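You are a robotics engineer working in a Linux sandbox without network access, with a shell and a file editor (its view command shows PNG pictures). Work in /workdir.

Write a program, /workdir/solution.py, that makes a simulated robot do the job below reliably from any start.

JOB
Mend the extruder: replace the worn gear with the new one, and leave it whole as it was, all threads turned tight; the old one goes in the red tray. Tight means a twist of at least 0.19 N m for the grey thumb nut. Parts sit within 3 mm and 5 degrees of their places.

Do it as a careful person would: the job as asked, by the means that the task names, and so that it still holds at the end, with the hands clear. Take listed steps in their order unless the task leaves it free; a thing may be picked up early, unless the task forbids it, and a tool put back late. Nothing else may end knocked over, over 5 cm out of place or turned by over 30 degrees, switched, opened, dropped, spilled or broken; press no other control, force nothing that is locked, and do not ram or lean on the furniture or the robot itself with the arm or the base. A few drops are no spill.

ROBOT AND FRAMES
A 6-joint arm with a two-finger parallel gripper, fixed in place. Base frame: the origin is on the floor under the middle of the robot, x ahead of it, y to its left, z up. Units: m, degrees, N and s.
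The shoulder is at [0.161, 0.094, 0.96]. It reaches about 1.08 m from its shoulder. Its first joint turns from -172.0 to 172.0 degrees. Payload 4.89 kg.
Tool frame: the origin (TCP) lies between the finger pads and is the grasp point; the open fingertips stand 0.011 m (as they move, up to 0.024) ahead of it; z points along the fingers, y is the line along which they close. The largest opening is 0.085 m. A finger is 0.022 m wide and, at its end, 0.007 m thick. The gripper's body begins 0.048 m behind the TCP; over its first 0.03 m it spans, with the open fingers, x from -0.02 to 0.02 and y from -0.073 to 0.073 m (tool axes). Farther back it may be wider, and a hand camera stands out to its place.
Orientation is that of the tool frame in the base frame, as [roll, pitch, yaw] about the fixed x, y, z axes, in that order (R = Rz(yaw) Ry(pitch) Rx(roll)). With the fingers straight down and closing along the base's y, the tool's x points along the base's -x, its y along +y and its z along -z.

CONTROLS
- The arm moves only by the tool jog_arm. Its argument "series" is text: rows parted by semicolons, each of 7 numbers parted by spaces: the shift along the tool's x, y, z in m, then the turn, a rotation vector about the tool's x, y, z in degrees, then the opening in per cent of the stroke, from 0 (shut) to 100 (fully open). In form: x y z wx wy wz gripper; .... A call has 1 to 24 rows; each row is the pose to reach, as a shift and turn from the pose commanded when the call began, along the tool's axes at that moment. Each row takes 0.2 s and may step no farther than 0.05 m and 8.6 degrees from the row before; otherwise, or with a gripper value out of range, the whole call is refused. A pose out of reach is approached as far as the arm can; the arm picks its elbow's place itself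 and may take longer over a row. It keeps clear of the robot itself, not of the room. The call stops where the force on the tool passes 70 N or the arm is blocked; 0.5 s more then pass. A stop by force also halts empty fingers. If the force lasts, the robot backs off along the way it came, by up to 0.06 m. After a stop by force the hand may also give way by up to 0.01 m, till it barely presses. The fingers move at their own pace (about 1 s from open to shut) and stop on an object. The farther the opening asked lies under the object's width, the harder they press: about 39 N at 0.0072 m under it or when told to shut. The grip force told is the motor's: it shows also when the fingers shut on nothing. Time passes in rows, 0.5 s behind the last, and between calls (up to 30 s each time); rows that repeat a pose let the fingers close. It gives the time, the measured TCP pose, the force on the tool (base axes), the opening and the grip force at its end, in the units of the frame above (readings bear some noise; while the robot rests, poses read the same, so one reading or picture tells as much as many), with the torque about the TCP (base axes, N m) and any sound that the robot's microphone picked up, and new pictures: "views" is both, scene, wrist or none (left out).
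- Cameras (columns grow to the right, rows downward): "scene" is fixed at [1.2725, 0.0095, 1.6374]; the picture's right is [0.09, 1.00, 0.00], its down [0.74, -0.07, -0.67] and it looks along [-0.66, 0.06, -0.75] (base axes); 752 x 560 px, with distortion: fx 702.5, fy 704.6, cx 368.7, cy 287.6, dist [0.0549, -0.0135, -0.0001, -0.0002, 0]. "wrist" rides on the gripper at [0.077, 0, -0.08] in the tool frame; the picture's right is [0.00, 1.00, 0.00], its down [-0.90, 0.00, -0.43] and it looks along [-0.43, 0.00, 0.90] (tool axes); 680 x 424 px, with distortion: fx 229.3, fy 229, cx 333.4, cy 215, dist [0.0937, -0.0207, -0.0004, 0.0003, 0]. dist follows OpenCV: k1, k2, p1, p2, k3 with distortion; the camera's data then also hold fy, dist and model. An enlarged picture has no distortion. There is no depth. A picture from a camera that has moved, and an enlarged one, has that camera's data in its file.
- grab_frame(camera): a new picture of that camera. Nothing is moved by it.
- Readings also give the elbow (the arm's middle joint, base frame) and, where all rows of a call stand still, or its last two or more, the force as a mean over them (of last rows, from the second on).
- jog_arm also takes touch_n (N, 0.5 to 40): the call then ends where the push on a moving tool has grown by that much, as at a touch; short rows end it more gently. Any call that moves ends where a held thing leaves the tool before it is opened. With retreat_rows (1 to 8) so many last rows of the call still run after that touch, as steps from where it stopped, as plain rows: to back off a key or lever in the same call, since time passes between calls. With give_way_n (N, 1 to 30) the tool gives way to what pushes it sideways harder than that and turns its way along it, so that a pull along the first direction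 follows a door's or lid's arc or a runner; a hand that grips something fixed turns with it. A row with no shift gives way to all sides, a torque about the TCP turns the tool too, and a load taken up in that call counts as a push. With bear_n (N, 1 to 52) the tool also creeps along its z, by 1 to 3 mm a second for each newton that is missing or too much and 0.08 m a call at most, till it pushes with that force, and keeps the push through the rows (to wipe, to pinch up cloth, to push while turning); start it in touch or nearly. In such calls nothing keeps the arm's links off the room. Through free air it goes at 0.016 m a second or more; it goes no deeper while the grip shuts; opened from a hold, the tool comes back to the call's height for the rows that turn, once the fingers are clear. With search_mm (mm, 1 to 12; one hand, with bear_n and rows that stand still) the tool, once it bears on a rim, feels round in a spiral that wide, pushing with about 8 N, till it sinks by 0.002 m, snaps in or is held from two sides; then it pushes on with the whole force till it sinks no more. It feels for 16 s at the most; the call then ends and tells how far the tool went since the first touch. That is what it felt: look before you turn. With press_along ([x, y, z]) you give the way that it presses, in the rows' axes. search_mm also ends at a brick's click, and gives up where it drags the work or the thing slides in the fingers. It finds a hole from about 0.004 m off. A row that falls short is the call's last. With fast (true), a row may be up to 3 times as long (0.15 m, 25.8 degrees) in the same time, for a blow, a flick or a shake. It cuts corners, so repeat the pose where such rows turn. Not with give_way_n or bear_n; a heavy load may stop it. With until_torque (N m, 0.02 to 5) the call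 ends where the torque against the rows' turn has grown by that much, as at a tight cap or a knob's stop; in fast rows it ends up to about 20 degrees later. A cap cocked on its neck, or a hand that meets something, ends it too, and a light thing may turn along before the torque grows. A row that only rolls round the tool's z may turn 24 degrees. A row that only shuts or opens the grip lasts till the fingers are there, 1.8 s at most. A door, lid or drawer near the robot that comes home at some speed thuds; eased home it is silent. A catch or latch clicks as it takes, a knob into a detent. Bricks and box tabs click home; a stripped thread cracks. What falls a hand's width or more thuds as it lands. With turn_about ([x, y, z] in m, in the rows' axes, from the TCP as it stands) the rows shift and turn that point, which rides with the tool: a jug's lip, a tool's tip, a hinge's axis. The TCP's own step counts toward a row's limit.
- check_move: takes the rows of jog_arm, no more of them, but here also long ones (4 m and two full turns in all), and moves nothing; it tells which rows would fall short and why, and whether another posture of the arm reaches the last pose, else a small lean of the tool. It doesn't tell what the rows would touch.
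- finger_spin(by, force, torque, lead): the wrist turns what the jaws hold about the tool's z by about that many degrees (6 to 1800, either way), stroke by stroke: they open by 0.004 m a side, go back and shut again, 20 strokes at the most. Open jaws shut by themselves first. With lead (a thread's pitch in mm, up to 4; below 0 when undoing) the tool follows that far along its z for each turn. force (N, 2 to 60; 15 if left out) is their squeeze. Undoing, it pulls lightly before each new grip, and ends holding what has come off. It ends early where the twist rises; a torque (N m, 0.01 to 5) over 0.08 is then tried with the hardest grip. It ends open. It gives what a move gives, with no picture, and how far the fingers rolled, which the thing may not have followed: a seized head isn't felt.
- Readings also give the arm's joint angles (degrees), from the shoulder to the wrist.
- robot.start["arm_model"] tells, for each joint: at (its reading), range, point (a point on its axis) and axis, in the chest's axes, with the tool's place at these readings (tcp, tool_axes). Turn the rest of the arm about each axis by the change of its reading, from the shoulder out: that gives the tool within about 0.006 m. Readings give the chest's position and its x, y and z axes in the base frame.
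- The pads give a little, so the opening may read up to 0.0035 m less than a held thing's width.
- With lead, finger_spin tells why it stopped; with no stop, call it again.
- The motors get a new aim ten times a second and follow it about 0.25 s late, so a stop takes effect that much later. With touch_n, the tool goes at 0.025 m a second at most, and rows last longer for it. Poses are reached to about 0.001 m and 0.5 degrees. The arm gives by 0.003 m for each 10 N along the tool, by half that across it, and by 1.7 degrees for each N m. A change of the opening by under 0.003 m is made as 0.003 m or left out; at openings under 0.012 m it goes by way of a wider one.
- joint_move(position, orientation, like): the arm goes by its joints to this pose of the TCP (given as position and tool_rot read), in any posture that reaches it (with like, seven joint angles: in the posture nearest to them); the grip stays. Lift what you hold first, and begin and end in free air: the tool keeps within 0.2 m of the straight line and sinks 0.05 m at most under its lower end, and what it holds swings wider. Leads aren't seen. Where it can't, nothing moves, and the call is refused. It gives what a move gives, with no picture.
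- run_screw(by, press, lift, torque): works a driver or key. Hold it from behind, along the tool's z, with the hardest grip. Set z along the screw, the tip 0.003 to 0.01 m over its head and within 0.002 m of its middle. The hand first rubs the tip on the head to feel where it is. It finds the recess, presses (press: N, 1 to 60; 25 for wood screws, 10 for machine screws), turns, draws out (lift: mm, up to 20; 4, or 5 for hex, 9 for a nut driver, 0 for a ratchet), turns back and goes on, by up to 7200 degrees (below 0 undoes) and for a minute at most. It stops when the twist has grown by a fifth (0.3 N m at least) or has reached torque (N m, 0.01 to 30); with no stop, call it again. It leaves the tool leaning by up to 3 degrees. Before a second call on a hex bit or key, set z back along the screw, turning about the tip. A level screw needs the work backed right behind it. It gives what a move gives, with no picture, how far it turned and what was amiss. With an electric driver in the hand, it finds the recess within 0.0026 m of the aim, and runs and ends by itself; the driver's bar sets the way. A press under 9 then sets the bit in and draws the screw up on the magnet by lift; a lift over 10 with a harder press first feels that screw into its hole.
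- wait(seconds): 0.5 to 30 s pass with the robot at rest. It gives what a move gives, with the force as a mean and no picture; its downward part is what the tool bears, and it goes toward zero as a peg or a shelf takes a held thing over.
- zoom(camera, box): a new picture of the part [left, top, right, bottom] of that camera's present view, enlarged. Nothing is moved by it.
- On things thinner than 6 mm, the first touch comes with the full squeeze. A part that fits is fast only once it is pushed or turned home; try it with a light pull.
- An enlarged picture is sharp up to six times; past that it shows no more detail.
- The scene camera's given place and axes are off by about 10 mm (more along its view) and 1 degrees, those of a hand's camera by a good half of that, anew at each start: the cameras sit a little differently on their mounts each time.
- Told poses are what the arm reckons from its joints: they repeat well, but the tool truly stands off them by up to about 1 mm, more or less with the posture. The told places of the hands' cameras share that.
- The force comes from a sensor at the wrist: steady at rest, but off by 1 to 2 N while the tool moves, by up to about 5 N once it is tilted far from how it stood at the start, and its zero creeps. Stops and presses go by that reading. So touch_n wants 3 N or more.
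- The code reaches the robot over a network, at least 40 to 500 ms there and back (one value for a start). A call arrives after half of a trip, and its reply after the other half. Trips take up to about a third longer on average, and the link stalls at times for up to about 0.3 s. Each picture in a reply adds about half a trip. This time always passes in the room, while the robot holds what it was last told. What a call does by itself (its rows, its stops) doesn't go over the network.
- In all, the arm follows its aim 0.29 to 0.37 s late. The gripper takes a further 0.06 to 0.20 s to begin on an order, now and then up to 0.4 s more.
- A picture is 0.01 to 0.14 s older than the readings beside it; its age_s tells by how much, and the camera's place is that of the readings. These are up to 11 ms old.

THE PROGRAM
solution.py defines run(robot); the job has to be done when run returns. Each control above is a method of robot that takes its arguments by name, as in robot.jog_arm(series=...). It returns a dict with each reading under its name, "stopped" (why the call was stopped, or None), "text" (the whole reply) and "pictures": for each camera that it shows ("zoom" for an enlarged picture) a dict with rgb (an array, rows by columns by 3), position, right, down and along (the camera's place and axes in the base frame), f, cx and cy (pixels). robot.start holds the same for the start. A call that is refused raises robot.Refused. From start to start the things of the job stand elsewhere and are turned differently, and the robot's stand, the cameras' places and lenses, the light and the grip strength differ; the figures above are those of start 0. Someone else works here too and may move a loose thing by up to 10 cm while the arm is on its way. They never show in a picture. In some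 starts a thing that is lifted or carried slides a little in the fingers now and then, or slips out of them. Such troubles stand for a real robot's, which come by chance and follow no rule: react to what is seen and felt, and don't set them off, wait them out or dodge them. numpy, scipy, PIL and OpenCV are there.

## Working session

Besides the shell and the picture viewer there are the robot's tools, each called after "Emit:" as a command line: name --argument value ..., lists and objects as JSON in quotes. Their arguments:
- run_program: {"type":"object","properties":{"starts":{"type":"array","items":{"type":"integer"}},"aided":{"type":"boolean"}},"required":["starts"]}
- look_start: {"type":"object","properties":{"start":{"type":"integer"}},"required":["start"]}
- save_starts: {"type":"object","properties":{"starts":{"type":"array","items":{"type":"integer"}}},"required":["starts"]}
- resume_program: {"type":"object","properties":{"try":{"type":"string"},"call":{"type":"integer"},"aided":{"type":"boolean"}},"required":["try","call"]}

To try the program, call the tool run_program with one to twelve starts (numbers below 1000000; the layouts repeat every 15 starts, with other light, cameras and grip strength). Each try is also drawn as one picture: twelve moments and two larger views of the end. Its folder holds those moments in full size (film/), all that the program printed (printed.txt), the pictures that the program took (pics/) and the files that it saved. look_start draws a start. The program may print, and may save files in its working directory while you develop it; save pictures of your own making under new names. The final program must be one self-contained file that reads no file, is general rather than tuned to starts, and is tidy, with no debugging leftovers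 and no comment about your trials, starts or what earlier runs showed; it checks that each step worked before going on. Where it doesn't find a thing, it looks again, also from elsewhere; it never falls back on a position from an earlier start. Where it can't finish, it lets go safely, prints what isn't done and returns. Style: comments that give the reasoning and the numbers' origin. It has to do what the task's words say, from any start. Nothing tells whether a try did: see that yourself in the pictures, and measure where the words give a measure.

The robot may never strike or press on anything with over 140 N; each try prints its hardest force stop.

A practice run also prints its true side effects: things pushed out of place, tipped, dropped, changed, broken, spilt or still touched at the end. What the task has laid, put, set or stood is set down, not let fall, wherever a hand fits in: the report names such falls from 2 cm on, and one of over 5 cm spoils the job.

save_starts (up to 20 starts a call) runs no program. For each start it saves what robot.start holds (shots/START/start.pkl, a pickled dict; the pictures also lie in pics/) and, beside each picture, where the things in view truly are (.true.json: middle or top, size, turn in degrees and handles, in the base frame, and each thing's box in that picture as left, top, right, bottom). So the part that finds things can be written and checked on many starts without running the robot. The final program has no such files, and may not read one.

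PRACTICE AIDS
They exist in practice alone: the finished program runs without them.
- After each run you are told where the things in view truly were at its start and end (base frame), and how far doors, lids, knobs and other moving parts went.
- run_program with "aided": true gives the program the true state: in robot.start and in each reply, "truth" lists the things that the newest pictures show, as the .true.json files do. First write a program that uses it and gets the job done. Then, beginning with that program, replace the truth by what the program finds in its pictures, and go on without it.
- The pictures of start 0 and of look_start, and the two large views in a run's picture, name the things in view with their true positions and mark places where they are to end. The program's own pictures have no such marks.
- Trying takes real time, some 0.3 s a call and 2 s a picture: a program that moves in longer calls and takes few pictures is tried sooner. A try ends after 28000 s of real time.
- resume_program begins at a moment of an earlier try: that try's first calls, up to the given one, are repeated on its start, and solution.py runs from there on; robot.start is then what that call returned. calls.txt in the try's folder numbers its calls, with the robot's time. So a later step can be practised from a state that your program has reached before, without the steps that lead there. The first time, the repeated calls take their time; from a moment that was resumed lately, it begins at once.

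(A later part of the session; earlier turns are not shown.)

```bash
        fits = shape.edge(Tones(rgb[:, :-10]), Tones(rgb[:, 10:])) & (here >= before) & (here > after)
        pick = np.arange(len(points)), np.where(fits, here, 0).argmax(axis=1)
        before, here, after = before[pick], here[pick], after[pick]
        vertex = (before - after) / (2 * (before + after - 2 * here) - 1e-9)
        return np.where(fits[pick], steps[pick[1] + 5] + vertex * pixel / 2, np.nan)

    def trace(self, shape, pose, reach):
        """Fit the shape's outline to the edges within reach of a pose. None if too little of it shows."""
        pose = np.array(pose, float)
        pixel = np.linalg.norm(self.eye - pose[:3] - shape.face * UP) / self.picture['f']
        for reach in (reach, reach / 2, 0.001):
            points, normals = shape.outline(local(pose, self.eye))
            lever = np.cross(points, normals)[:, 2] / 0.05
            normals = normals @ spin(pose[3]).T
            gaps = self.edges(shape, world(pose, points), normals, reach, pixel)
            seen = np.isfinite(gaps)
            # Unknowns: shift, turn (as an arc at 0.05 m) and the swelling that blur gives to all edges.
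            model, gaps = np.column_stack([normals[:, :2], lever, np.ones(len(lever))])[seen], gaps[seen]
            damping = np.diag([0.01, 0.01, 0.01, 4.0])
            weights = np.ones(len(gaps))
            for scale in np.geomspace(reach, max(0.6 * pixel, 0.0003), 12):   # stray edges fade out
                step = np.linalg.solve(model.T * weights @ model + damping, model.T * weights @ gaps)
                weights = 1 / (1 + ((gaps - model @ step) / scale) ** 2) ** 2
            pose += [step[0], step[1], 0, np.degrees(step[2] / 0.05)]
        # Each unknown of the pose has to rest on several well-fitting edge points.
        good = model[weights > 0.2, :3 if shape.oblong else 2]
        self.quality = (len(good), round(float(np.linalg.eigvalsh(good.T @ good)[0]), 1), round(float(step[3]) * 1000, 2))
        return pose if len(good) >= 24 and np.linalg.eigvalsh(good.T @ good)[0] > 3 else None

    def find(self, shape, near, radius, avoid=()):
        """Search, then fit. None if the thing isn't there."""
        pose, score = self.search(shape, near, radius, avoid)
        return self.trace(shape, pose, shape.span / 10 + 0.001) if score > 0.4 else None

    def facing(self, bridge):
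        """The bridge's pose with its yaw pointing to the side of the off-centre shaft hole."""
        spots = [[u, v, BRIDGE.face] for u in (-0.002, 0, 0.002) for v in (-0.002, 0, 0.002)]
        rgb = self.sample(np.array([world(bridge, np.add(spots, [u, 0, 0])) for u in (SHAFT, -SHAFT, 0)]))
        ahead, behind = np.linalg.norm(rgb[:2] - rgb[2].mean(axis=0), axis=2).mean(axis=1)
        return np.r_[bridge[:3], wrap(bridge[3] + (180 if behind > ahead else 0))]


class Clutter:
    """A map of how far each point of the bench lies from anything that is not bare wood."""
    CELL = 0.002

    def __init__(self, view, centre, half, spared=None):
        """spared tells the points that belong to the part about to be taken."""
        self.points, rgb = view.plan(centre, half, self.CELL)
        tones = Tones(cv2.GaussianBlur(rgb, (0, 0), 0.7))
        near = np.linalg.norm(self.points - centre, axis=-1) < 0.2
        woody = near & (abs(tones.warm - 0.55) < 0.3) & (abs(tones.lime) < 0.1)
        bare = np.zeros_like(woody) if spared is None else spared(self.points)
        if woody.any():
            # The grain stays within these limits; the floor is as brown, but 0.7 darker.
            light, warm, lime = (abs(t - np.median(t[woody])) for t in (tones.light, tones.warm, tones.lime))
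            bare |= (light < 0.42) & (warm < 0.22) & (lime < 0.08)
        self.gaps = cv2.distanceTransform(bare.astype(np.uint8), cv2.DIST_L2, 5) * self.CELL

    def gap(self, points):
        """The least distance of these points from clutter."""
        index = np.round((points - self.points[0, 0])[:, :2] / self.CELL).astype(int)
        return self.gaps[tuple(index.clip(0, len(self.gaps) - 1).T)].min()


class WristCamera:
    """Takes the pictures, and knows how the camera really sits on the hand."""

    def __init__(self, robot, arm):
        self.robot, self.arm = robot, arm
        self.lens = robot.start['pictures']['wrist']
        axes = camera_axes(self.lens)
        self.mount_axes = arm.rotation.T @ axes
        self.mount = (np.array(self.lens['position']) - arm.point) @ axes
        self.error = np.zeros(6)   # shift and turn (rad) of the true mount, in the camera's axes

    def placed(self, tcp, axes, error):
        """True place and axes of the camera, from the told TCP and camera axes."""
        return tcp + axes @ (self.mount + error[:3]), axes @ Rotation.from_rotvec(error[3:]).as_matrix()

    def view(self, picture):
        return View(picture, *self.placed(self.arm.point, camera_axes(picture), self.error))

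    def whole(self):
        return self.view(self.robot.grab_frame(camera='wrist')['pictures']['wrist'])

    def zoom(self, pose, rise, half_u, half_v=None):
        """An enlarged picture of a level rectangle that lies by rise over a pose."""
        corners = [[u * half_u, v * (half_v or half_u), rise] for u in (-1, 1) for v in (-1, 1)]
        eye, axes = self.placed(self.arm.point, self.arm.rotation @ self.mount_axes, self.error)
        pixels = project(self.lens, eye, axes, world(pose, corners))
        size = np.array(self.lens['rgb'].shape[1::-1])
        low, high = np.clip(pixels.min(axis=0), 0, size), np.clip(pixels.max(axis=0), 0, size)
        half = size / 2 * np.clip(((high - low) / size).max(), 1 / 6, 1)   # sharp up to six times
        middle = np.clip((low + high) / 2, half, size - half)
        box = [int(v) for v in np.r_[middle - half, middle + half]]
        return self.view(self.robot.zoom(camera='wrist', box=box)['pictures']['zoom'])


# ---------------------------------------------------------------------- moving

def tool_axes(yaw, lean):
    """Fingers down; at yaw 0 they close along y, and lean tips them towards +x."""
    return Rotation.from_euler('yz', [180 - lean, yaw], degrees=True).as_matrix()


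def fingertip(width):
    """How far the tips stand ahead of the TCP: they swing on 57.5 mm links, from 11 to 24 mm."""
    return np.sqrt(0.0575 ** 2 - (width / 2 - 0.0055) ** 2) - 0.033


class Arm:
    """Moves in the base frame. Rows count from the commanded pose, so that is kept track of."""

    def __init__(self, robot):
        self.robot = robot
        self.foot = np.add(robot.start['chest position'], robot.start['arm_model']['point'][0])
        self.opening = 0.085   # asked for with the next move
        self.read(robot.start)
        self.anchor()

    def read(self, reply):
        self.point = np.array(reply['position'], float)
        self.rotation = Rotation.from_euler('xyz', reply['tool_rot'], degrees=True).as_matrix()
        self.width = reply['gripper_width']
        self.twist = reply['torque'][2]
        self.joints = reply['joint angles']
        self.stopped = reply['stopped']

    def anchor(self):
        """Take the measured pose for the commanded one."""
        self.aim, self.aim_axes, self.yaw = self.point.copy(), self.rotation.copy(), self.measured_yaw()
        self.lean = np.degrees(np.arcsin(self.rotation[:, 2] @ spin(self.yaw)[:, 0]))

    def measured_yaw(self):
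        """Yaw counted through the wrist's whole range: about first joint minus last joint."""
        rough = self.joints[0] - self.joints[6]
        return rough + wrap(np.degrees(np.arctan2(-self.rotation[0, 1], self.rotation[1, 1])) - rough)

    def heading(self, point):
        """The yaw that points from the arm's foot to a point; the wrist is then in mid range."""
        return np.degrees(np.arctan2(point[1] - self.foot[1], point[0] - self.foot[0]))

    def overreach(self, point):
        """How far a point lies beyond the reach of the upright tool.

        From arm_model: upper arm and forearm span 0.817 (0.805 is used), the wrist adds 0.1
        outwards and 0.134 sideways, and its axis lies 0.242 over the TCP.
        """
        outwards = 0.1 + np.sqrt(0.805 ** 2 - (point[2] + 0.242 - self.foot[2]) ** 2)
        return apart(point, self.foot) - np.hypot(outwards, 0.134)

    def lean_for(self, point, yaw):
        """The lean that brings a far point into reach, by drawing the wrist back."""
        share = max(np.cos(np.radians(yaw - self.heading(point))), 0.5)
        return np.degrees(np.arcsin(np.clip(self.overreach(point) / (0.242 * share), 0, 0.6)))

    def jog(self, rows, **until):
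        percent = np.clip(self.opening / 0.085 * 100, 0, 100)
        series = '; '.join(' '.join(f'{v:.6f}' for v in (*row, percent)) for row in rows)
        self.read(self.robot.jog_arm(series=series, **until))
        if self.stopped and 'left the tool' in self.stopped:
            self.anchor()
            raise Mishap('it slipped out of the fingers')

    def grip(self, opening):
        self.opening = opening
        self.jog([np.zeros(6)] * 2)

    def line(self, point, yaw, lean, step, **until):
        """Go straight to a pose. Tells whether the arm got there without a stop."""
        goal = np.r_[point, yaw, lean]
        while True:
            start = np.r_[self.aim, self.yaw, self.lean]
            way = goal - start
            count = int(np.ceil(max(np.linalg.norm(way[:3]) / step, np.hypot(*way[3:]) / 7, 1)))
            poses = [start + way * (i + 1) / count for i in range(min(count, 24))]
            self.jog([np.r_[(p[:3] - self.aim) @ self.aim_axes,
                            Rotation.from_matrix(self.aim_axes.T @ tool_axes(*p[3:])).as_rotvec(degrees=True)]
                      for p in poses], **until)
            reached = poses[-1]
            if self.stopped:   # the commanded pose then lies on the line, as far as the tool got
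                share = (self.point - start[:3]) @ way[:3] / max(way[:3] @ way[:3], 1e-12)
                reached = start + way * np.clip(share, 0, 1)
            self.aim, self.yaw, self.lean = reached[:3], reached[3], reached[4]
            self.aim_axes = tool_axes(self.yaw, self.lean)
            if self.stopped and not self.on_aim():
                self.anchor()
            if self.stopped or count <= 24:
                return not self.stopped

    def on_aim(self):
        """Poses are reached to about 1 mm and 0.5 degrees; twice that means that the count is off."""
        turn = Rotation.from_matrix(self.aim_axes.T @ self.rotation).magnitude()
        return np.linalg.norm(self.point - self.aim) < 0.002 and np.degrees(turn) < 1.0

    def move(self, point, yaw, lean):
        """Move through free air."""
        for _ in range(3):
            if not self.line(point, yaw, lean, 0.04):
                raise Mishap(f'the arm met something ({self.stopped})')
            if self.on_aim():
                return
            self.anchor()
        raise Mishap('the place is out of reach')

    def settle(self, point, yaw, lean):
        """Come to rest at a point. A move lands some 0.3 mm off at random, so a bad one is made again."""
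        self.move(point, yaw, lean)
        for _ in range(2):
            if apart(self.point, point) < 0.00055:
                return
            self.move(point + 0.004 * UP, yaw, lean)
            self.move(point, yaw, lean)

    def feel(self, height, force, step=0.002):
        """Go straight up or down to a height. Tells whether something was met on the way."""
        return not self.line(np.r_[self.aim[:2], height], self.yaw, self.lean, step, touch_n=force)

    def roll_room(self, sense):
        """The turn left to the wrist, anticlockwise (sense 1) or clockwise (-1), to 10 short of its stop."""
        return self.joints[6] + 165 * sense

    def roll(self, angle, lead=0.0, step=23.5, **until):
        """Turn the upright tool anticlockwise, rising by lead each turn. Gives the angle made."""
        count = int(np.clip(np.ceil(abs(angle) / step), 1, 24))
        angle = np.clip(angle, -count * step, count * step)
        self.jog([np.array([0, 0, -lead / 360, 0, 0, -1]) * angle * (i + 1) / count for i in range(count)],
                 **until)
        if self.stopped:   # the commanded pose is then the measured one
            before = self.yaw
            self.anchor()
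            return self.yaw - before
        self.yaw += angle
        self.aim = self.aim + lead * angle / 360 * UP
        self.aim_axes = self.aim_axes @ spin(-angle)
        if 'bear_n' in until:   # the tool has found its own height
            self.aim[2] = self.point[2]
        return angle


# --------------------------------------------------------------------- the job

@dataclass(eq=False)
class Part:
    name: str
    shape: Shape
    radius: float    # half of its breadth
    width: float     # where the jaws take it; a gear is taken by its hub
    tips: float      # height of the fingertips over its underside while it is held
    top: float       # its own height
    along: float     # its seat: place along the extruder,
    seat: float      # height over the bench,
    pin: float       # and height of the tip of the pin that it goes over
    seated: bool = True       # whether it is on that pin
    pose: np.ndarray = None   # where it was last seen

    @property
    def opening(self):
        return self.width + 0.012

    @property
    def hold(self):
        """Height of the TCP over its underside while it is held."""
        return self.tips + fingertip(self.width)

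    def covers(self, points):
        """Which of these points the part hides from above, with 5 mm for shadow and a slanting view."""
        u, v, _ = np.moveaxis(local(self.pose, points), -1, 0)
        return np.hypot(0 if self.shape.oblong else u, v) < self.radius + 0.005


# Corners of the fingers, their links, the gripper's body and the camera, in the tool frame.
HAND = np.array([[x, side * y, z] for side in (-1, 1) for x, y, z in [
    (-0.011, 0.03, 0.022), (0.011, 0.03, 0.022), (-0.02, 0.05, -0.015), (0.02, 0.05, -0.015),
    (-0.02, 0.073, -0.048), (0.02, 0.073, -0.048), (-0.04, 0.03, -0.07), (0.06, 0.03, -0.06),
    (0.06, 0, -0.06), (0.1, 0.03, -0.06), (0.1, 0, -0.06)]])


class Job:
    def __init__(self, robot):
        self.robot = robot
        self.arm = Arm(robot)
        self.camera = WristCamera(robot, self.arm)
        self.bench = BENCH_GUESS
        self.extruder = None   # its pose; the yaw points from its middle to the shaft
        self.tray = None
        self.held = None       # the part in the hand,
        self.grasp = None      # its place in the tool frame and its yaw from the tool's,
        self.level = 0.0       # and the tool's lean at which it hangs level
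        self.blocked = []      # grips on the part in work that have met something
        self.nuts = [Part(f'{name} thumb nut', NUT, 0.013, 0.026, 0.002, 0.014, along, 0.095, 0.103)
                     for name, along in (('first', STUD), ('second', -STUD))]
        self.bridge = Part('bridge', BRIDGE, 0.014, 0.028, 0.001, 0.008, 0, 0.087, 0.103)
        self.bearing = Part('ball bearing', BEARING, 0.011, 0.022, 0.001, 0.007, SHAFT, 0.080, 0.093)
        self.worn = Part('worn gear', WORN_GEAR, 0.0285, 0.022, 0.013, 0.022, SHAFT, 0.058, 0.093)
        self.new = Part('new gear', NEW_GEAR, 0.0285, 0.022, 0.013, 0.022, SHAFT, 0.058, 0.093, seated=False)
        self.steps = ([(self.park, part) for part in (*self.nuts, self.bridge, self.bearing)]
                      + [(self.discard, self.worn)]
                      + [(self.fit, part) for part in (self.new, self.bearing, self.bridge, *self.nuts[::-1])])

    # ---- getting about

    def rise(self):
        arm = self.arm
        point = np.r_[arm.aim[:2], self.bench + TRAVEL]
        if arm.aim[2] < point[2] - 0.003:
            arm.move(point, arm.yaw, max(arm.lean, arm.lean_for(point, arm.yaw)))

    def hover(self, place, yaw=None, height=TRAVEL, lean=0.0):
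        """Go over a place at a height that clears the extruder, leaning more if the reach needs it."""
        self.rise()
        point = np.r_[place[:2], self.bench + height]
        yaw = self.arm.heading(point) if yaw is None else yaw
        self.arm.move(point, yaw, max(lean, self.arm.lean_for(point, yaw)))

    def look_at(self, place, turn=0, height=0.19):
        """Stand upright over a place, or as near as the arm reaches, turned away from its heading."""
        outwards = place[:2] - self.arm.foot[:2]
        beyond = max(self.arm.overreach(np.r_[place[:2], self.bench + height]), 0)
        self.hover(place[:2] - beyond * outwards / np.linalg.norm(outwards), self.arm.heading(place) + turn, height)

    def work_yaw(self):
        """Jaws closing along the extruder, camera on the robot's side of it."""
        return wrap(self.extruder[3] + 90, 180)

    def seat_of(self, part):
        return np.r_[world(self.extruder, [part.along, 0, part.seat]), self.extruder[3]]

    def room(self, point, yaw):
        """Gap between the hand in this pose and the box that holds the extruder's deck and stack."""
        corners = local(self.extruder, point + HAND @ tool_axes(yaw, self.arm.lean_for(point, yaw)).T)
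        return (abs(corners) - [0.068, 0.034, 0.11]).max(axis=1).min()

    def best_grip(self, part, pose, clutter=None):
        """The tool's yaw, and the place along the part, that leave most room round the hand."""
        heading = self.arm.heading(pose)
        if part.shape.oblong:
            turns = [wrap(pose[3] + flip - heading) for flip in (0, 180)]
            grips = [(heading + turn, along) for turn in turns if abs(turn) < 150 for along in (0, 0.024, -0.024)]
        else:   # a leaning tool only gains reach if it points outwards
            span = 30 if self.arm.overreach(pose[:3] + TRAVEL * UP) > 0 else 105
            grips = [(heading + turn, 0) for turn in range(-span, span + 1, 15)]
        fingers = [[u, side * (part.opening / 2 + v), 0]
                   for u in (-0.009, 0, 0.009) for v in (0.002, 0.009) for side in (-1, 1)]

        def merit(grip):
            """Room counts up to about 0.01; of equal grips, the central one with least turning wins."""
            yaw, along = grip
            place = world(pose, [along, 0, part.hold])
            gap = clutter.gap(world(np.r_[place, yaw], fingers)) if clutter else 0
            tried = sum(apart(place, other) < 0.005 and abs(wrap(yaw - other[3], 180)) < 25 for other in self.blocked)
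            return (3 * min(self.room(place, yaw), 0.012) + min(gap, 0.01) - 0.05 * tried
                    - 1e-5 * abs(yaw - self.arm.yaw) - 0.1 * abs(along))
        return max(grips, key=merit)

    # ---- finding things

    def sightings(self, shape, near, avoid=()):
        """Rough poses of a thing, likeliest first, from looks farther and farther afield."""
        yield near
        avoid = list(avoid)
        small = shape.span < 0.02   # then it shows well only in an enlarged picture
        level = np.r_[near[:2], near[2] if self.extruder is None else self.bench, 0]
        for shift in ((0, 0), None, (0, -0.17), (0, 0.17), (-0.15, 0), (0.15, 0)):
            if shift is None:
                centre, radius = level, 0.25 if small else 0.5
                view = View(self.robot.grab_frame(camera='scene')['pictures']['scene'])
            else:
                centre, radius = level + [*shift, 0, 0], 0.12 if small else 0.4
                self.look_at(centre, height=0.24)
                view = self.camera.zoom(centre, shape.face, radius) if small else self.camera.whole()
            for _ in range(2):
                pose, score = view.search(shape, centre, radius, avoid)
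                if score < 0.25:
                    break
                yield pose
                avoid.append(pose)

    def locate(self, name, shape, near, avoid=()):
        """Find a loose thing and measure it from above. Gives its pose and the view."""
        for guess in self.sightings(shape, near, avoid):
            for turn in (0, 60):   # what hides or dazzles from one side need not from another
                self.look_at(guess, turn)
                view = self.camera.zoom(guess, shape.face, 0.07 + shape.span / 2)
                pose = view.find(shape, guess, 0.05, avoid)
                if pose is not None:
                    return (view.facing(pose) if shape is BRIDGE else pose), view
        raise GiveUp(f'the {name} is nowhere to be seen')

    def twins(self, part):
        """Where the other nut is, so that it isn't taken for this one."""
        return [self.seat_of(nut) if nut.seated else nut.pose
                for nut in self.nuts if part in self.nuts and nut is not part]

    def hunt(self, part):
        """Find out where a part has got to: onto its pin, onto something else, or onto the bench."""
        shape, views = part.shape, []
        best, part.pose = 0.2, np.r_[part.pose[:2], self.bench, 0]
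        for turn in (-50, 50):
            self.look_at(part.pose, turn)
            views.append(self.camera.zoom(part.pose, 0.05, 0.06 + shape.span))
        near = part.pose
        for level in np.arange(0, 0.11, 0.012):   # the two views agree only near the right height
            one, score = views[0].search(shape, near + [0, 0, level, 0], 0.07, self.twins(part))
            other, second = views[1].search(shape, one, 0.007)
            if score * second > best:
                faces = [pose[:3] + shape.face * UP for pose in (one, other)]
                heights = faces[0][2] + np.arange(-0.02, 0.02, 0.0005)
                height = min(heights, key=lambda z: apart(*(v.slide(f, z) for v, f in zip(views, faces))))
                best = score * second
                part.pose = np.r_[views[0].slide(faces[0], height) - shape.face * UP, one[3]]
        if part.pose[2] < self.bench + 0.003:
            part.pose[2] = self.bench
        seat = self.seat_of(part)
        part.seated = apart(part.pose, seat) < 0.005 and part.pose[2] > seat[2] - 0.01

    def close_look(self, part, pose, radius):
        """Measure a part that should be within radius of a pose. None if it isn't."""
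        if part.shape.oblong:
            view = self.camera.zoom(pose, part.top, 0.072 + radius, 0.018 + radius)
            return view.trace(part.shape, pose, radius)
        view = self.camera.zoom(pose, part.top, 0.012 + radius)
        if part.shape in (NUT, BEARING):
            return view.find(part.shape, pose, radius)
        return view.trace(part.shape, pose, 0.004)   # a gear overfills this view, but its bore shows

    def sight_extruder(self):
        """Measure the extruder anew from where the hand is: it stands loose and shifts under work."""
        pose = self.camera.zoom(self.extruder, DECK.face, 0.078, 0.046).trace(DECK, self.extruder, 0.004)
        if pose is None:
            pose, _ = self.locate('extruder', DECK, self.extruder)
        self.extruder = np.r_[pose[:3], self.extruder[3] + wrap(pose[3] - self.extruder[3], 180)]

    def free_spot(self, part):
        """A pose on bare bench near the extruder, with room for part and fingers; its yaw is the tool's."""
        front = np.r_[self.extruder[:3], self.work_yaw()]
        wish = world(front, [-0.1, 0.09 if part.shape.oblong else -0.06, 0])
        spine = [[u, 0, 0] for u in (np.linspace(-0.055, 0.055, 9) if part.shape.oblong else [0])]
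        for side in (0, -0.15, 0.15):
            self.look_at(world(front, [-0.04, side, 0]), height=0.22)
            clutter = Clutter(self.camera.whole(), front[:3], 0.4)
            spots = [np.r_[point, front[3] - 90] for point in clutter.points[::3, ::3][clutter.gaps[::3, ::3] > 0.03]]
            gaps = [clutter.gap(world(spot, spine)) for spot in spots]
            # Open fingers reach 0.03 from the middle. Up to 0.046, more room is worth ten times the way.
            costs = [apart(spot, wish) - 10 * min(gap, 0.046) for spot, gap in zip(spots, gaps)]
            for i in np.argsort(costs):
                spot = spots[i]
                if gaps[i] > 0.03 and self.arm.overreach(spot[:3] + TRAVEL * UP) < -0.01:
                    spot[3] = self.best_grip(part, spot, clutter)[0]
                    if self.room(spot[:3] + part.hold * UP, spot[3]) > 0.008:
                        return spot
        raise GiveUp('there is no free room on the bench')

    # ---- the first look

    def survey(self):
        """Find the extruder by its blue bridge, calibrate on it, and note where gear and tray seem to be."""
        scene = View(self.robot.start['pictures']['scene'])
        ahead = np.r_[self.arm.foot[:2] + [0.75, 0], self.bench + self.bridge.seat, 0]   # within easy reach
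        near, score = scene.search(BRIDGE, ahead, 0.5)
        for guess in self.sightings(BRIDGE, near if score > 0.25 else ahead):
            self.look_at(guess, height=0.22)
            pose, score = self.camera.zoom(guess, 0, 0.11).search(BRIDGE, guess, 0.08)
            if score > 0.4 and self.calibrate(np.r_[pose[:2], self.bench, pose[3]]):
                break
            self.extruder, self.bench, self.camera.error = None, BENCH_GUESS, np.zeros(6)
        else:
            raise GiveUp('the extruder is nowhere to be seen')
        self.hover(self.extruder, self.work_yaw())
        bridge = self.seat_of(self.bridge)
        self.extruder[3] = self.camera.zoom(bridge, 0, 0.03).facing(bridge)[3]
        views = scene, self.camera.whole()
        self.new.pose, self.tray = (max((view.search(shape, self.extruder, 0.5) for view in views),
                                        key=lambda match: match[1])[0] for shape in (NEW_GEAR, TRAY))

    def calibrate(self, extruder):
        """Solve for the camera's mount and the extruder's pose from looks at both nuts.

        The told mount is some 6 mm off, and a bore finds its pin only from about 0.7 mm. Turning
        the hand parts the mount's shift from the nuts' place; rising parts it from the mount's tilt.
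        """
        self.extruder, rays, arm = extruder, [], self.arm
        for turn, out, side, height in ((0, 0.02, 0, 0.21), (0, 0.03, 0.05, 0.15), (0, 0, -0.054, 0.135),
                                        (75, 0.02, 0.02, 0.16), (145, 0, 0.03, 0.21), (145, 0.03, -0.04, 0.14),
                                        (-80, 0.03, 0, 0.17), (-150, 0.02, 0, 0.15), (-150, 0.03, 0, 0.28)):
            place = world(np.r_[self.extruder[:3], arm.heading(self.extruder) + turn], [out, side, 0])
            self.look_at(place, turn, max(height, TRAVEL))
            if height < TRAVEL:
                arm.move(np.r_[arm.aim[:2], self.bench + height], arm.yaw, 0)
            view = self.camera.zoom(self.extruder, self.nuts[0].seat + NUT.face, 0.082, 0.028)
            for nut in self.nuts:
                pose = view.find(NUT, self.seat_of(nut), 0.02)
                if pose is not None:
                    ray = (pose[:3] + NUT.face * UP - view.eye) @ view.axes
                    rays.append((arm.point, camera_axes(view.picture), nut, ray))
            if not rays:
                return False
            scatter = self.adjust(rays)
        if len(rays) < 10 or scatter > 0.0006:
            return False
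        # No picture tells the camera's height over the fingertips: feel the bridge's top with them.
        arm.opening = 0
        spot = world(self.extruder, [0.025, 0, self.nuts[0].seat + fingertip(0)])
        self.hover(spot, self.work_yaw() + 90)
        arm.move(spot + 0.02 * UP, arm.yaw, 0)
        if not arm.feel(spot[2] - 0.02, 3, step=0.0015):
            return False
        self.adjust(rays, felt=arm.point[2] - fingertip(0) - self.nuts[0].seat)
        return True

    def adjust(self, rays, felt=None):
        """Least squares over all rays, in units of their 0.25 mm scatter. Gives the rms miss."""
        def misses(x):
            result = []
            for tcp, told_axes, nut, ray in rays:
                eye, axes = self.camera.placed(tcp, told_axes, x[:6])
                top, ray = world(x[6:], [nut.along, 0, nut.seat + NUT.face]), axes @ ray
                result += list((eye + ray * (top[2] - eye[2]) / ray[2] - top)[:2] / 0.00025)
            return result

        def residuals(x):   # the mount's priors are its stated errors
            priors = np.r_[x[:3] / 0.006, x[3:6] / np.radians(0.7), (x[9] - self.extruder[3]) / 10]
            height = (x[8] - BENCH_GUESS) / 0.02 if felt is None else (x[8] - felt) / 0.0001
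            return np.r_[misses(x), priors, height]

        x = least_squares(residuals, np.r_[self.camera.error, self.extruder], x_scale='jac').x
        self.camera.error, self.extruder, self.bench = x[:6], x[6:], x[8]
        return 0.00025 * np.sqrt(np.mean(np.square(misses(x))))

    # ---- taking hold

    def note_grasp(self, pose):
        arm = self.arm
        self.grasp = np.r_[(pose[:3] - arm.point) @ arm.rotation, wrap(pose[3] - arm.measured_yaw())]

    def held_pose(self):
        arm = self.arm
        return np.r_[arm.point + arm.rotation @ self.grasp[:3], arm.measured_yaw() + self.grasp[3]]

    def tcp_for(self, pose, yaw):
        """Where the TCP has to be for the held part to stand at a pose."""
        return pose[:3] - tool_axes(yaw, self.level) @ self.grasp[:3]

    def has_hold(self):
        return self.arm.width > self.held.width - 0.006   # the pads give by up to 0.0035

    def check_hold(self):
        if not self.has_hold():
            raise Mishap('it slipped out of the fingers')

    def close_on(self, part, yaw, lean=0.0, along=0.0):
        """From just over the part, feel down round it and shut the jaws."""
        arm = self.arm
        # A leaning finger's corner hangs lower than its middle.
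        point = world(part.pose, [along, 0, part.hold + 0.011 * np.sin(np.radians(lean))])
        arm.settle(point + (part.top - part.tips + 0.004) * UP, yaw, lean)
        if arm.feel(point[2], 4, step=0.004) and arm.point[2] > point[2] + 0.002:
            self.blocked.append(np.r_[point, yaw])
            raise Mishap('the fingers met something')
        arm.grip(0)
        if abs(arm.width - part.width + 0.001) > 0.0025:
            raise Mishap('the jaws did not close on it')
        self.level = lean

    def take(self, part):
        """Have the part in the hand, clear of the extruder."""
        arm = self.arm
        if self.held is part:
            return
        arm.opening = part.opening
        (self.take_off if part.seated else self.pick_up)(part)
        if part.pose[2] > self.bench + 0.005:   # on the extruder it may bind, so it is lifted by feel
            clear = arm.point[2] + self.bench + part.pin + 0.005 - self.held_pose()[2]
            if all(arm.feel(clear, 8, step=0.003) for _ in range(2)):
                self.let_go()
                raise Mishap('it binds')
        part.seated = False
        self.rise()

    def take_off(self, part):
        """Grip a part that sits on its pin."""
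        self.hover(self.seat_of(part), self.work_yaw())
        self.sight_extruder()
        seat = self.seat_of(part)
        if part.pose is None or part.pose[2] < seat[2] + 0.004:
            part.pose = seat
        part.pose = np.r_[seat[:2], part.pose[2], seat[3]]   # one that fell back may have stuck higher up
        yaw = self.work_yaw() - 90 * part.shape.oblong
        self.hover(seat, yaw)
        if part.shape is NUT:   # the wrist has to turn about the thread's own axis
            self.arm.move(np.r_[seat[:2], self.bench + 0.14], yaw, 0)
            seen = self.close_look(part, part.pose, 0.006)
            if seen is None:
                raise Mishap('it is not on its stud')
            part.pose = seen
        self.close_on(part, yaw)
        self.held = part
        self.note_grasp(part.pose)
        self.grasp[1] = 0   # once free, it hangs midway between the jaws
        if part.shape is NUT:
            self.unscrew(part)

    def pick_up(self, part):
        """Grip a part that lies loose."""
        arm = self.arm
        part.pose, view = self.locate(part.name, part.shape, part.pose, self.twins(part))
        clutter = Clutter(view, part.pose[:3] + part.top / 2 * UP, 0.08, part.covers)
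        yaw, along = self.best_grip(part, part.pose, clutter)
        over = world(part.pose, [along, 0, part.hold + part.top - part.tips + 0.015])
        lean = arm.lean_for(over, yaw)
        self.hover(over, yaw, lean=lean)
        if not arm.line(over, yaw, lean, 0.02, touch_n=6):
            self.blocked.append(np.r_[over, yaw])
            raise Mishap('the hand met something')
        seen = self.close_look(part, part.pose, 0.008)
        if seen is None:
            raise Mishap('it is not where it was')
        part.pose = seen
        self.close_on(part, yaw + part.shape.oblong * wrap(seen[3] - yaw, 180), lean, along)
        seen = self.close_look(part, seen, 0.004)   # it still stands, so its height is known
        if seen is None:
            raise Mishap('it is not square between the jaws')
        self.held = part
        self.note_grasp(seen)

    # ---- threads

    def regrip(self, nut, sense):
        """Open, swing the wrist back to the start of a stroke in the given sense, and shut again."""
        arm = self.arm
        arm.grip(nut.opening)
        arm.roll(arm.roll_room(-sense))
        arm.grip(0)
        self.check_hold()

    def on_thread(self):
        """A light pull of 4 mm tells whether the held nut is on its thread."""
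        arm = self.arm
        arm.jog([[0, 0, -0.0008 * min(i, 5), 0, 0, 0] for i in range(1, 8)], touch_n=3)
        arm.aim[2] = arm.point[2] if arm.stopped else arm.aim[2] + 0.004
        self.check_hold()
        return bool(arm.stopped)

    def unscrew(self, nut):
        turned = 0
        for _ in range(14):   # twice the strokes that six turns take
            turned += self.arm.roll(self.arm.roll_room(1), PITCH)
            if turned > 5 * 360 and not self.on_thread():
                return
            self.regrip(nut, 1)
        raise Mishap('it does not come off its thread')

    def screw_on(self, nut):
        """Start the nut that stands on its stud, run it down and tighten it."""
        arm = self.arm
        arm.roll(arm.roll_room(1))   # backwards first, so that the thread is caught before the jaws open
        arm.roll(arm.roll_room(-1), bear_n=4)
        if not self.on_thread():
            raise Mishap('the thread did not catch')
        nut.seated = True
        for _ in range(4):   # these leave over a turn; a fast stroke would overshoot the seat
            self.regrip(nut, -1)
            arm.roll(arm.roll_room(-1), PITCH, until_torque=0.15)
        self.tighten(nut)

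    def tighten(self, nut):
        """Turn slowly till the nut meets the bridge, then step by step till it is tight."""
        arm = self.arm
        arm.grip(nut.opening)
        zero = arm.twist
        self.regrip(nut, -1)
        met, tight_readings = False, 0
        for _ in range(50):
            if arm.roll_room(-1) > -10:
                self.regrip(nut, -1)
            if not met:
                arm.roll(arm.roll_room(-1), PITCH, step=6, until_torque=0.1)
                met = bool(arm.stopped)
                continue
            # The twist grows by 0.011 N m a degree. It dips while the jaws slip from one of the
            # nut's lobes to the next, and it may jump as they catch, so one reading isn't trusted.
            arm.roll(-np.clip((TIGHT - abs(arm.twist - zero)) / 0.011, 3, 6), PITCH, step=3)
            self.check_hold()
            tight_readings += arm.twist - zero > TIGHT
            if tight_readings == 2:
                return
        raise GiveUp(f'the {nut.name} does not get tight')

    # ---- putting down

    def let_go(self):
        part = self.held
        part.pose, self.held = self.held_pose(), None
        self.arm.grip(part.opening)
        self.rise()

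    def set_down(self, pose):
        """Lower the held part, with the tool at the pose's yaw, till the surface takes it, and let go."""
        part, arm, yaw = self.held, self.arm, pose[3]
        point = self.tcp_for(pose, yaw)
        lean = max(self.level, arm.lean_for(point + 0.03 * UP, yaw))
        self.hover(point, yaw, lean=lean)
        arm.move(point + 0.03 * UP, yaw, lean)
        met = arm.feel(point[2] + 0.008, 3, step=0.005) or arm.feel(point[2] - 0.025, 3)
        self.check_hold()
        if not met:
            raise Mishap('nothing was there to take it')
        early = arm.point[2] - point[2]
        if early > 0.005:   # if it only hangs lower than thought, the next try touches at the same height
            self.grasp[2] += min(early, 0.012)
            raise Mishap('it met something too early')
        self.let_go()
        part.pose[2] = pose[2]

    def park(self, part):
        """Take a part off and lay it on the bench."""
        spot = self.free_spot(part)
        self.take(part)
        self.set_down(spot)

    def discard(self, part):
        """Take the worn gear off and lay it in the tray, whose floor is 0.004 thick."""
        self.tray, _ = self.locate('red tray', TRAY, self.tray)
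        floor = self.tray + [0, 0, 0.004, 0]
        self.take(part)
        self.set_down(np.r_[floor[:3], self.best_grip(part, floor)[0]])
        self.tray, view = self.locate('red tray', TRAY, self.tray)
        pose, score = view.search(part.shape, part.pose, 0.03)
        if score < 0.4 or apart(pose, self.tray) > 0.025:
            raise Mishap('it does not lie in the tray')

    def fit(self, part):
        """Take a part from the bench and put it over its pin, down on its seat."""
        self.take(part)
        yaw = wrap(self.extruder[3] - self.grasp[3]) if part.shape.oblong else self.work_yaw()
        self.hover(self.tcp_for(self.seat_of(part), yaw), yaw, lean=self.level)
        self.check_hold()
        # One picture can't tell a slide down from a slide along, so a part that moved is taken anew.
        expected = self.held_pose()
        seen = self.close_look(part, expected, 0.004)
        if seen is None or apart(seen, expected) > 0.001:
            self.set_down(self.free_spot(part))
            raise Mishap('it has slid in the fingers')
        self.note_grasp(seen)
        self.sight_extruder()
        seat = self.seat_of(part)
        if part.shape.oblong:
            yaw += wrap(seat[3] - self.grasp[3] - yaw)
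        if not self.thread_on(part, self.tcp_for(seat, yaw), yaw):
            self.set_down(self.free_spot(part))   # standing on the bench levels it again
            raise Mishap('it does not go over its pin')
        if part.shape is NUT:   # its twist is proof enough
            self.screw_on(part)
            self.let_go()
            return
        part.seated = True
        self.let_go()
        if self.camera.zoom(seat, part.top, part.shape.span + 0.01).search(part.shape, seat, 0.004)[1] < 0.4:
            raise Mishap('it did not stay on its seat')

    def thread_on(self, part, home, yaw):
        """Lower the held part over its pin till the TCP is at home. Tells whether it got there."""
        arm = self.arm
        over = (part.pin - part.seat + 0.004) * UP
        # A nut sinks to 0.0065 over its seat, where the thread begins; on the stud's tip it is 0.008.
        slack = 0.0072 if part.shape is NUT else 0.0025
        self.hover(home, yaw, lean=self.level)
        # Twice at the measured place, then round it, as far out as a bore finds its pin.
        for shift in [np.zeros(3)] * 2 + [spin(a) @ [0.0009, 0, 0] for a in (0, 180, 60, 240, 120, 300)]:
            arm.settle(home + shift + over, yaw, self.level)
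            met = arm.feel(home[2] - 0.004, 5)
            self.check_hold()
            if part is self.new:
                self.mesh(home[2])
            if arm.point[2] - home[2] < slack:
                return met or arm.point[2] > home[2] - 0.0025
            arm.move(np.r_[arm.aim[:2], home[2]] + over, arm.yaw, self.level)
        return False

    def mesh(self, home):
        """A gear that stands on the pinion's teeth, 0.011 high, is turned by quarter teeth till it drops."""
        arm = self.arm
        for _ in range(9):
            if not 0.0025 < arm.point[2] - home < 0.014:
                return
            yaw = arm.yaw + 3
            arm.move(np.r_[self.tcp_for(self.held_pose(), yaw)[:2], home + 0.0135], yaw, self.level)
            arm.feel(home - 0.004, 5)
            self.check_hold()

    # ---- the whole job

    def clear_hand(self):
        """After a mishap: keep a free part that is still held, else open, and rise."""
        arm, part = self.arm, self.held
        arm.grip(arm.opening)   # gives empty jaws the time to shut
        if part is not None and (part.seated or not self.has_hold()):
            self.let_go()
        elif part is None:
            arm.grip(min(max(arm.width + 0.006, 0.036), 0.085))
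        self.rise()

    def carry_out(self, step, part):
        """Do one step; after a mishap, see where the part is and try again."""
        self.blocked = []
        for attempt in range(10):
            try:
                if attempt > 0:
                    self.clear_hand()
                    if self.held is None and part.pose is not None:
                        self.hunt(part)
                step(part)
                return
            except Mishap as mishap:
                print(f'{part.name}: {mishap}')
        raise GiveUp(f'the {part.name} keeps going wrong')

    def mend(self):
        self.survey()
        while self.steps:
            self.carry_out(*self.steps[0])
            self.steps.pop(0)

    def stand_clear(self):
        """Lay down whatever is still held, and draw the hand up and back."""
        arm = self.arm
        self.clear_hand()
        if self.held is not None:
            try:
                self.set_down(self.free_spot(self.held))
            except (Mishap, GiveUp):   # then on whatever lies below
                arm.feel(self.bench, 3, step=0.005)
                self.let_go()
        self.look_at(arm.aim - 0.12 * spin(arm.heading(arm.aim))[:, 0], height=0.28)


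def run(robot):
    job = Job(robot)
    for stage in (job.mend, job.stand_clear):
        try:
            stage()
        except (GiveUp, Mishap, robot.Refused) as trouble:
            print(f'Stopped: {trouble}.')
    if job.steps:
        print('Not done: ' + ', '.join(f'{step.__name__} the {part.name}' for step, part in job.steps) + '.')
    else:
        print('The new gear is in, both nuts are tight and the worn gear lies in the tray.')
E
python3 - <<'E'
w=open('/workdir/dev/wrap.py').read()
w=w.replace("'regrip', 'scene')","'regrip', 'look_at', 'twins', 'note_grasp', 'has_hold', 'mend')")
w=w.replace("    if isinstance(v, View): return 'view'","    if isinstance(v, (View, Clutter)): return 'view'")
w=w.replace("        if name == 'adjust':","        if name == 'hunt': extra = ' pose=%s seated=%s' % (_s(a[0].pose), a[0].seated)\n        if name == 'adjust':")
w=w.replace("def run(robot):\n    p = _Proxy(robot)","""def _breakaway(job):
    # development check: undo each nut slowly and note the twist
    arm = job.arm
    for nut in job.nuts:
        arm.opening = nut.opening; job.hover(job.seat_of(nut), job.work_yaw()); job.sight_extruder(); nut.pose = job.seat_of(nut)
        job.hover(nut.pose, job.work_yaw()); job.close_on(nut, job.work_yaw()); arm.grip(nut.opening)
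        for i in range(6):
            z = arm.twist; arm.grip(0)
            if arm.width < 0.0257 - 0.0000 or i == 5: break
            arm.grip(nut.opening); arm.roll(7)
        tw = []
        for i in range(14): arm.roll(3, PITCH, step=3); tw.append(z - arm.twist)
        print('breakaway', nut.name, ' '.join('%.2f' % t for t in tw)); arm.grip(nut.opening); job.rise()
_mend = Job.mend
def _mend2(self):
    _mend(self)
    if _OPT.get('breakaway'): _breakaway(self)
Job.mend = _mend2
def run(robot):
    p = _Proxy(robot)""")
w=w.replace("_LOG = []","_OPT = dict()\n_LOG = []")
open('/workdir/dev/wrap.py','w').write(w)
E
cat > dev/build.sh <<'E'
#!/bin/bash
cd /workdir; cat dev/main.py dev/wrap.py > solution.py; [ -n "$1" ] && echo "_OPT.update($1)" >> solution.py; [ -n "$2" ] && cat $2 >> solution.py; python3 -m py_compile solution.py && echo built; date
E
dev/build.sh "breakaway=True"; python3 - <<'E'
import sys,re,pickle
sys.path.insert(0,'/workdir/dev')
from ov import *
np.set_printoptions(precision=4,suppress=True,linewidth=200)
for s in range(100,112):
    run=f'013_start{s}'; log=pickle.load(open(f'runs/{run}/log.pkl','rb'))
    tr=[t for c in log['calls'] for t in c['reply'].get('truth') or [] if t['name']=='red tray'][-1]
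    e=[e for e in log['vision'] if e['shape']=='TRAY'][-1]; v=View(load(run,e['call']),e['eye'],e['axes'])
    p,sc=v.search(TRAY,e['args'][0],0.05); q=v.trace(TRAY,p,0.009); qq=v.quality
    e=[e for e in log['vision'] if e['shape']=='WORN_GEAR'][-1]; w=View(load(run,e['call']),e['eye'],e['axes'])
    g,gs=w.search(WORN_GEAR,e['args'][0],0.03); g2=w.trace(WORN_GEAR,g,0.005); gq=w.quality
    p2,sc2=w.search(TRAY,p,0.05); q2=w.trace(TRAY,p2,0.009); q2q=w.quality
    # worn gear on its seat
    ds=[e for e in log['vision'] if e['shape']=='DECK'][4]; d=View(load(run,ds['call']),ds['eye'],ds['axes'])
    seat=np.r_[world(ds['out'],[SHAFT,0,0.058]),0]; _,ss=d.search(WORN_GEAR,seat,0.007)
    L=Tones(d.sample(world(ds['out'],[[0.075,0,0.006],[0.008,0.017,0.069],[0.008,-0.017,0.069]])[None])).light
    print(s,'tray %.2f'%sc,None if q is None else (q[:2]-tr['centre'][:2])*1000,qq,'| with gear %.2f'%sc2,q2q,'| worn %.2f'%gs,gq,'| on seat %.2f'%ss,L)
E
```

```text
built
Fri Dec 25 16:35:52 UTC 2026
100 tray 0.58 [-2.521   0.2476] (67, 14.9, -0.38) | with gear 1.00 (72, 17.9, -0.37) | worn 1.00 (48, 24.0, -0.05) | on seat 0.97 [[4.2956 4.8168 4.9786]]
101 tray 0.85 [-1.3273 -0.473 ] (85, 17.2, -0.2) | with gear 1.00 (46, 9.9, 0.0) | worn 1.00 (48, 24.0, -0.12) | on seat 0.97 [[4.295  4.8525 4.9749]]
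102 tray 0.66 [-1.2298 -0.0448] (76, 16.1, -0.11) | with gear 1.00 (76, 16.5, -0.21) | worn 1.00 (48, 24.0, -0.2) | on seat 1.00 [[4.5328 5.0616 5.1945]]
103 tray 0.46 [-3.8477  0.7633] (60, 12.9, -0.27) | with gear 1.00 (72, 17.9, -0.45) | worn 1.00 (48, 24.0, -0.06) | on seat 1.00 [[4.6096 5.1248 5.3118]]
104 tray 0.99 [-0.1788  0.0808] (86, 19.8, -0.29) | with gear 1.00 (70, 17.7, -0.13) | worn 1.00 (48, 24.0, -0.01) | on seat 0.97 [[4.4403 5.0104 5.1077]]
105 tray 0.53 [-0.6633 -1.9669] (57, 8.2, -0.27) | with gear 1.00 (46, 9.9, 0.0) | worn 1.00 (48, 24.0, -0.03) | on seat 0.97 [[4.3936 4.9416 5.073 ]]
106 tray 0.72 [-1.9759 -0.1147] (64, 13.9, -0.25) | with gear 1.00 (45, 9.1, -0.0) | worn 1.00 (48, 24.0, 0.03) | on seat 0.97 [[4.4172 4.9335 5.1006]]
107 tray 0.62 [-0.9461 -0.3095] (74, 15.3, -0.1) | with gear 0.99 (46, 9.9, -0.0) | worn 1.00 (48, 24.0, -0.1) | on seat 0.97 [[4.2629 4.8331 4.979 ]]
108 tray 0.86 [-1.0883  0.0451] (84, 17.7, -0.27) | with gear 1.00 (46, 9.9, 0.0) | worn 1.00 (48, 24.0, -0.01) | on seat 0.99 [[4.5504 5.0735 5.2013]]
109 tray 0.82 [-0.9376  0.5683] (67, 14.1, -0.18) | with gear 1.00 (72, 16.5, -0.35) | worn 1.00 (48, 24.0, -0.13) | on seat 0.97 [[4.4569 4.9669 5.1047]]
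110 tray 0.60 [-1.23   -0.2826] (73, 15.1, -0.24) | with gear 1.00 (46, 9.9, -0.0) | worn 1.00 (48, 24.0, -0.07) | on seat 0.99 [[4.5703 5.0912 5.2194]]
111 tray 0.70 [-1.042  -0.8851] (76, 17.4, -0.32) | with gear 1.00 (45, 9.1, 0.0) | worn 1.00 (48, 24.0, 0.04) | on seat 0.97 [[4.4906 5.0256 5.1641]]
```

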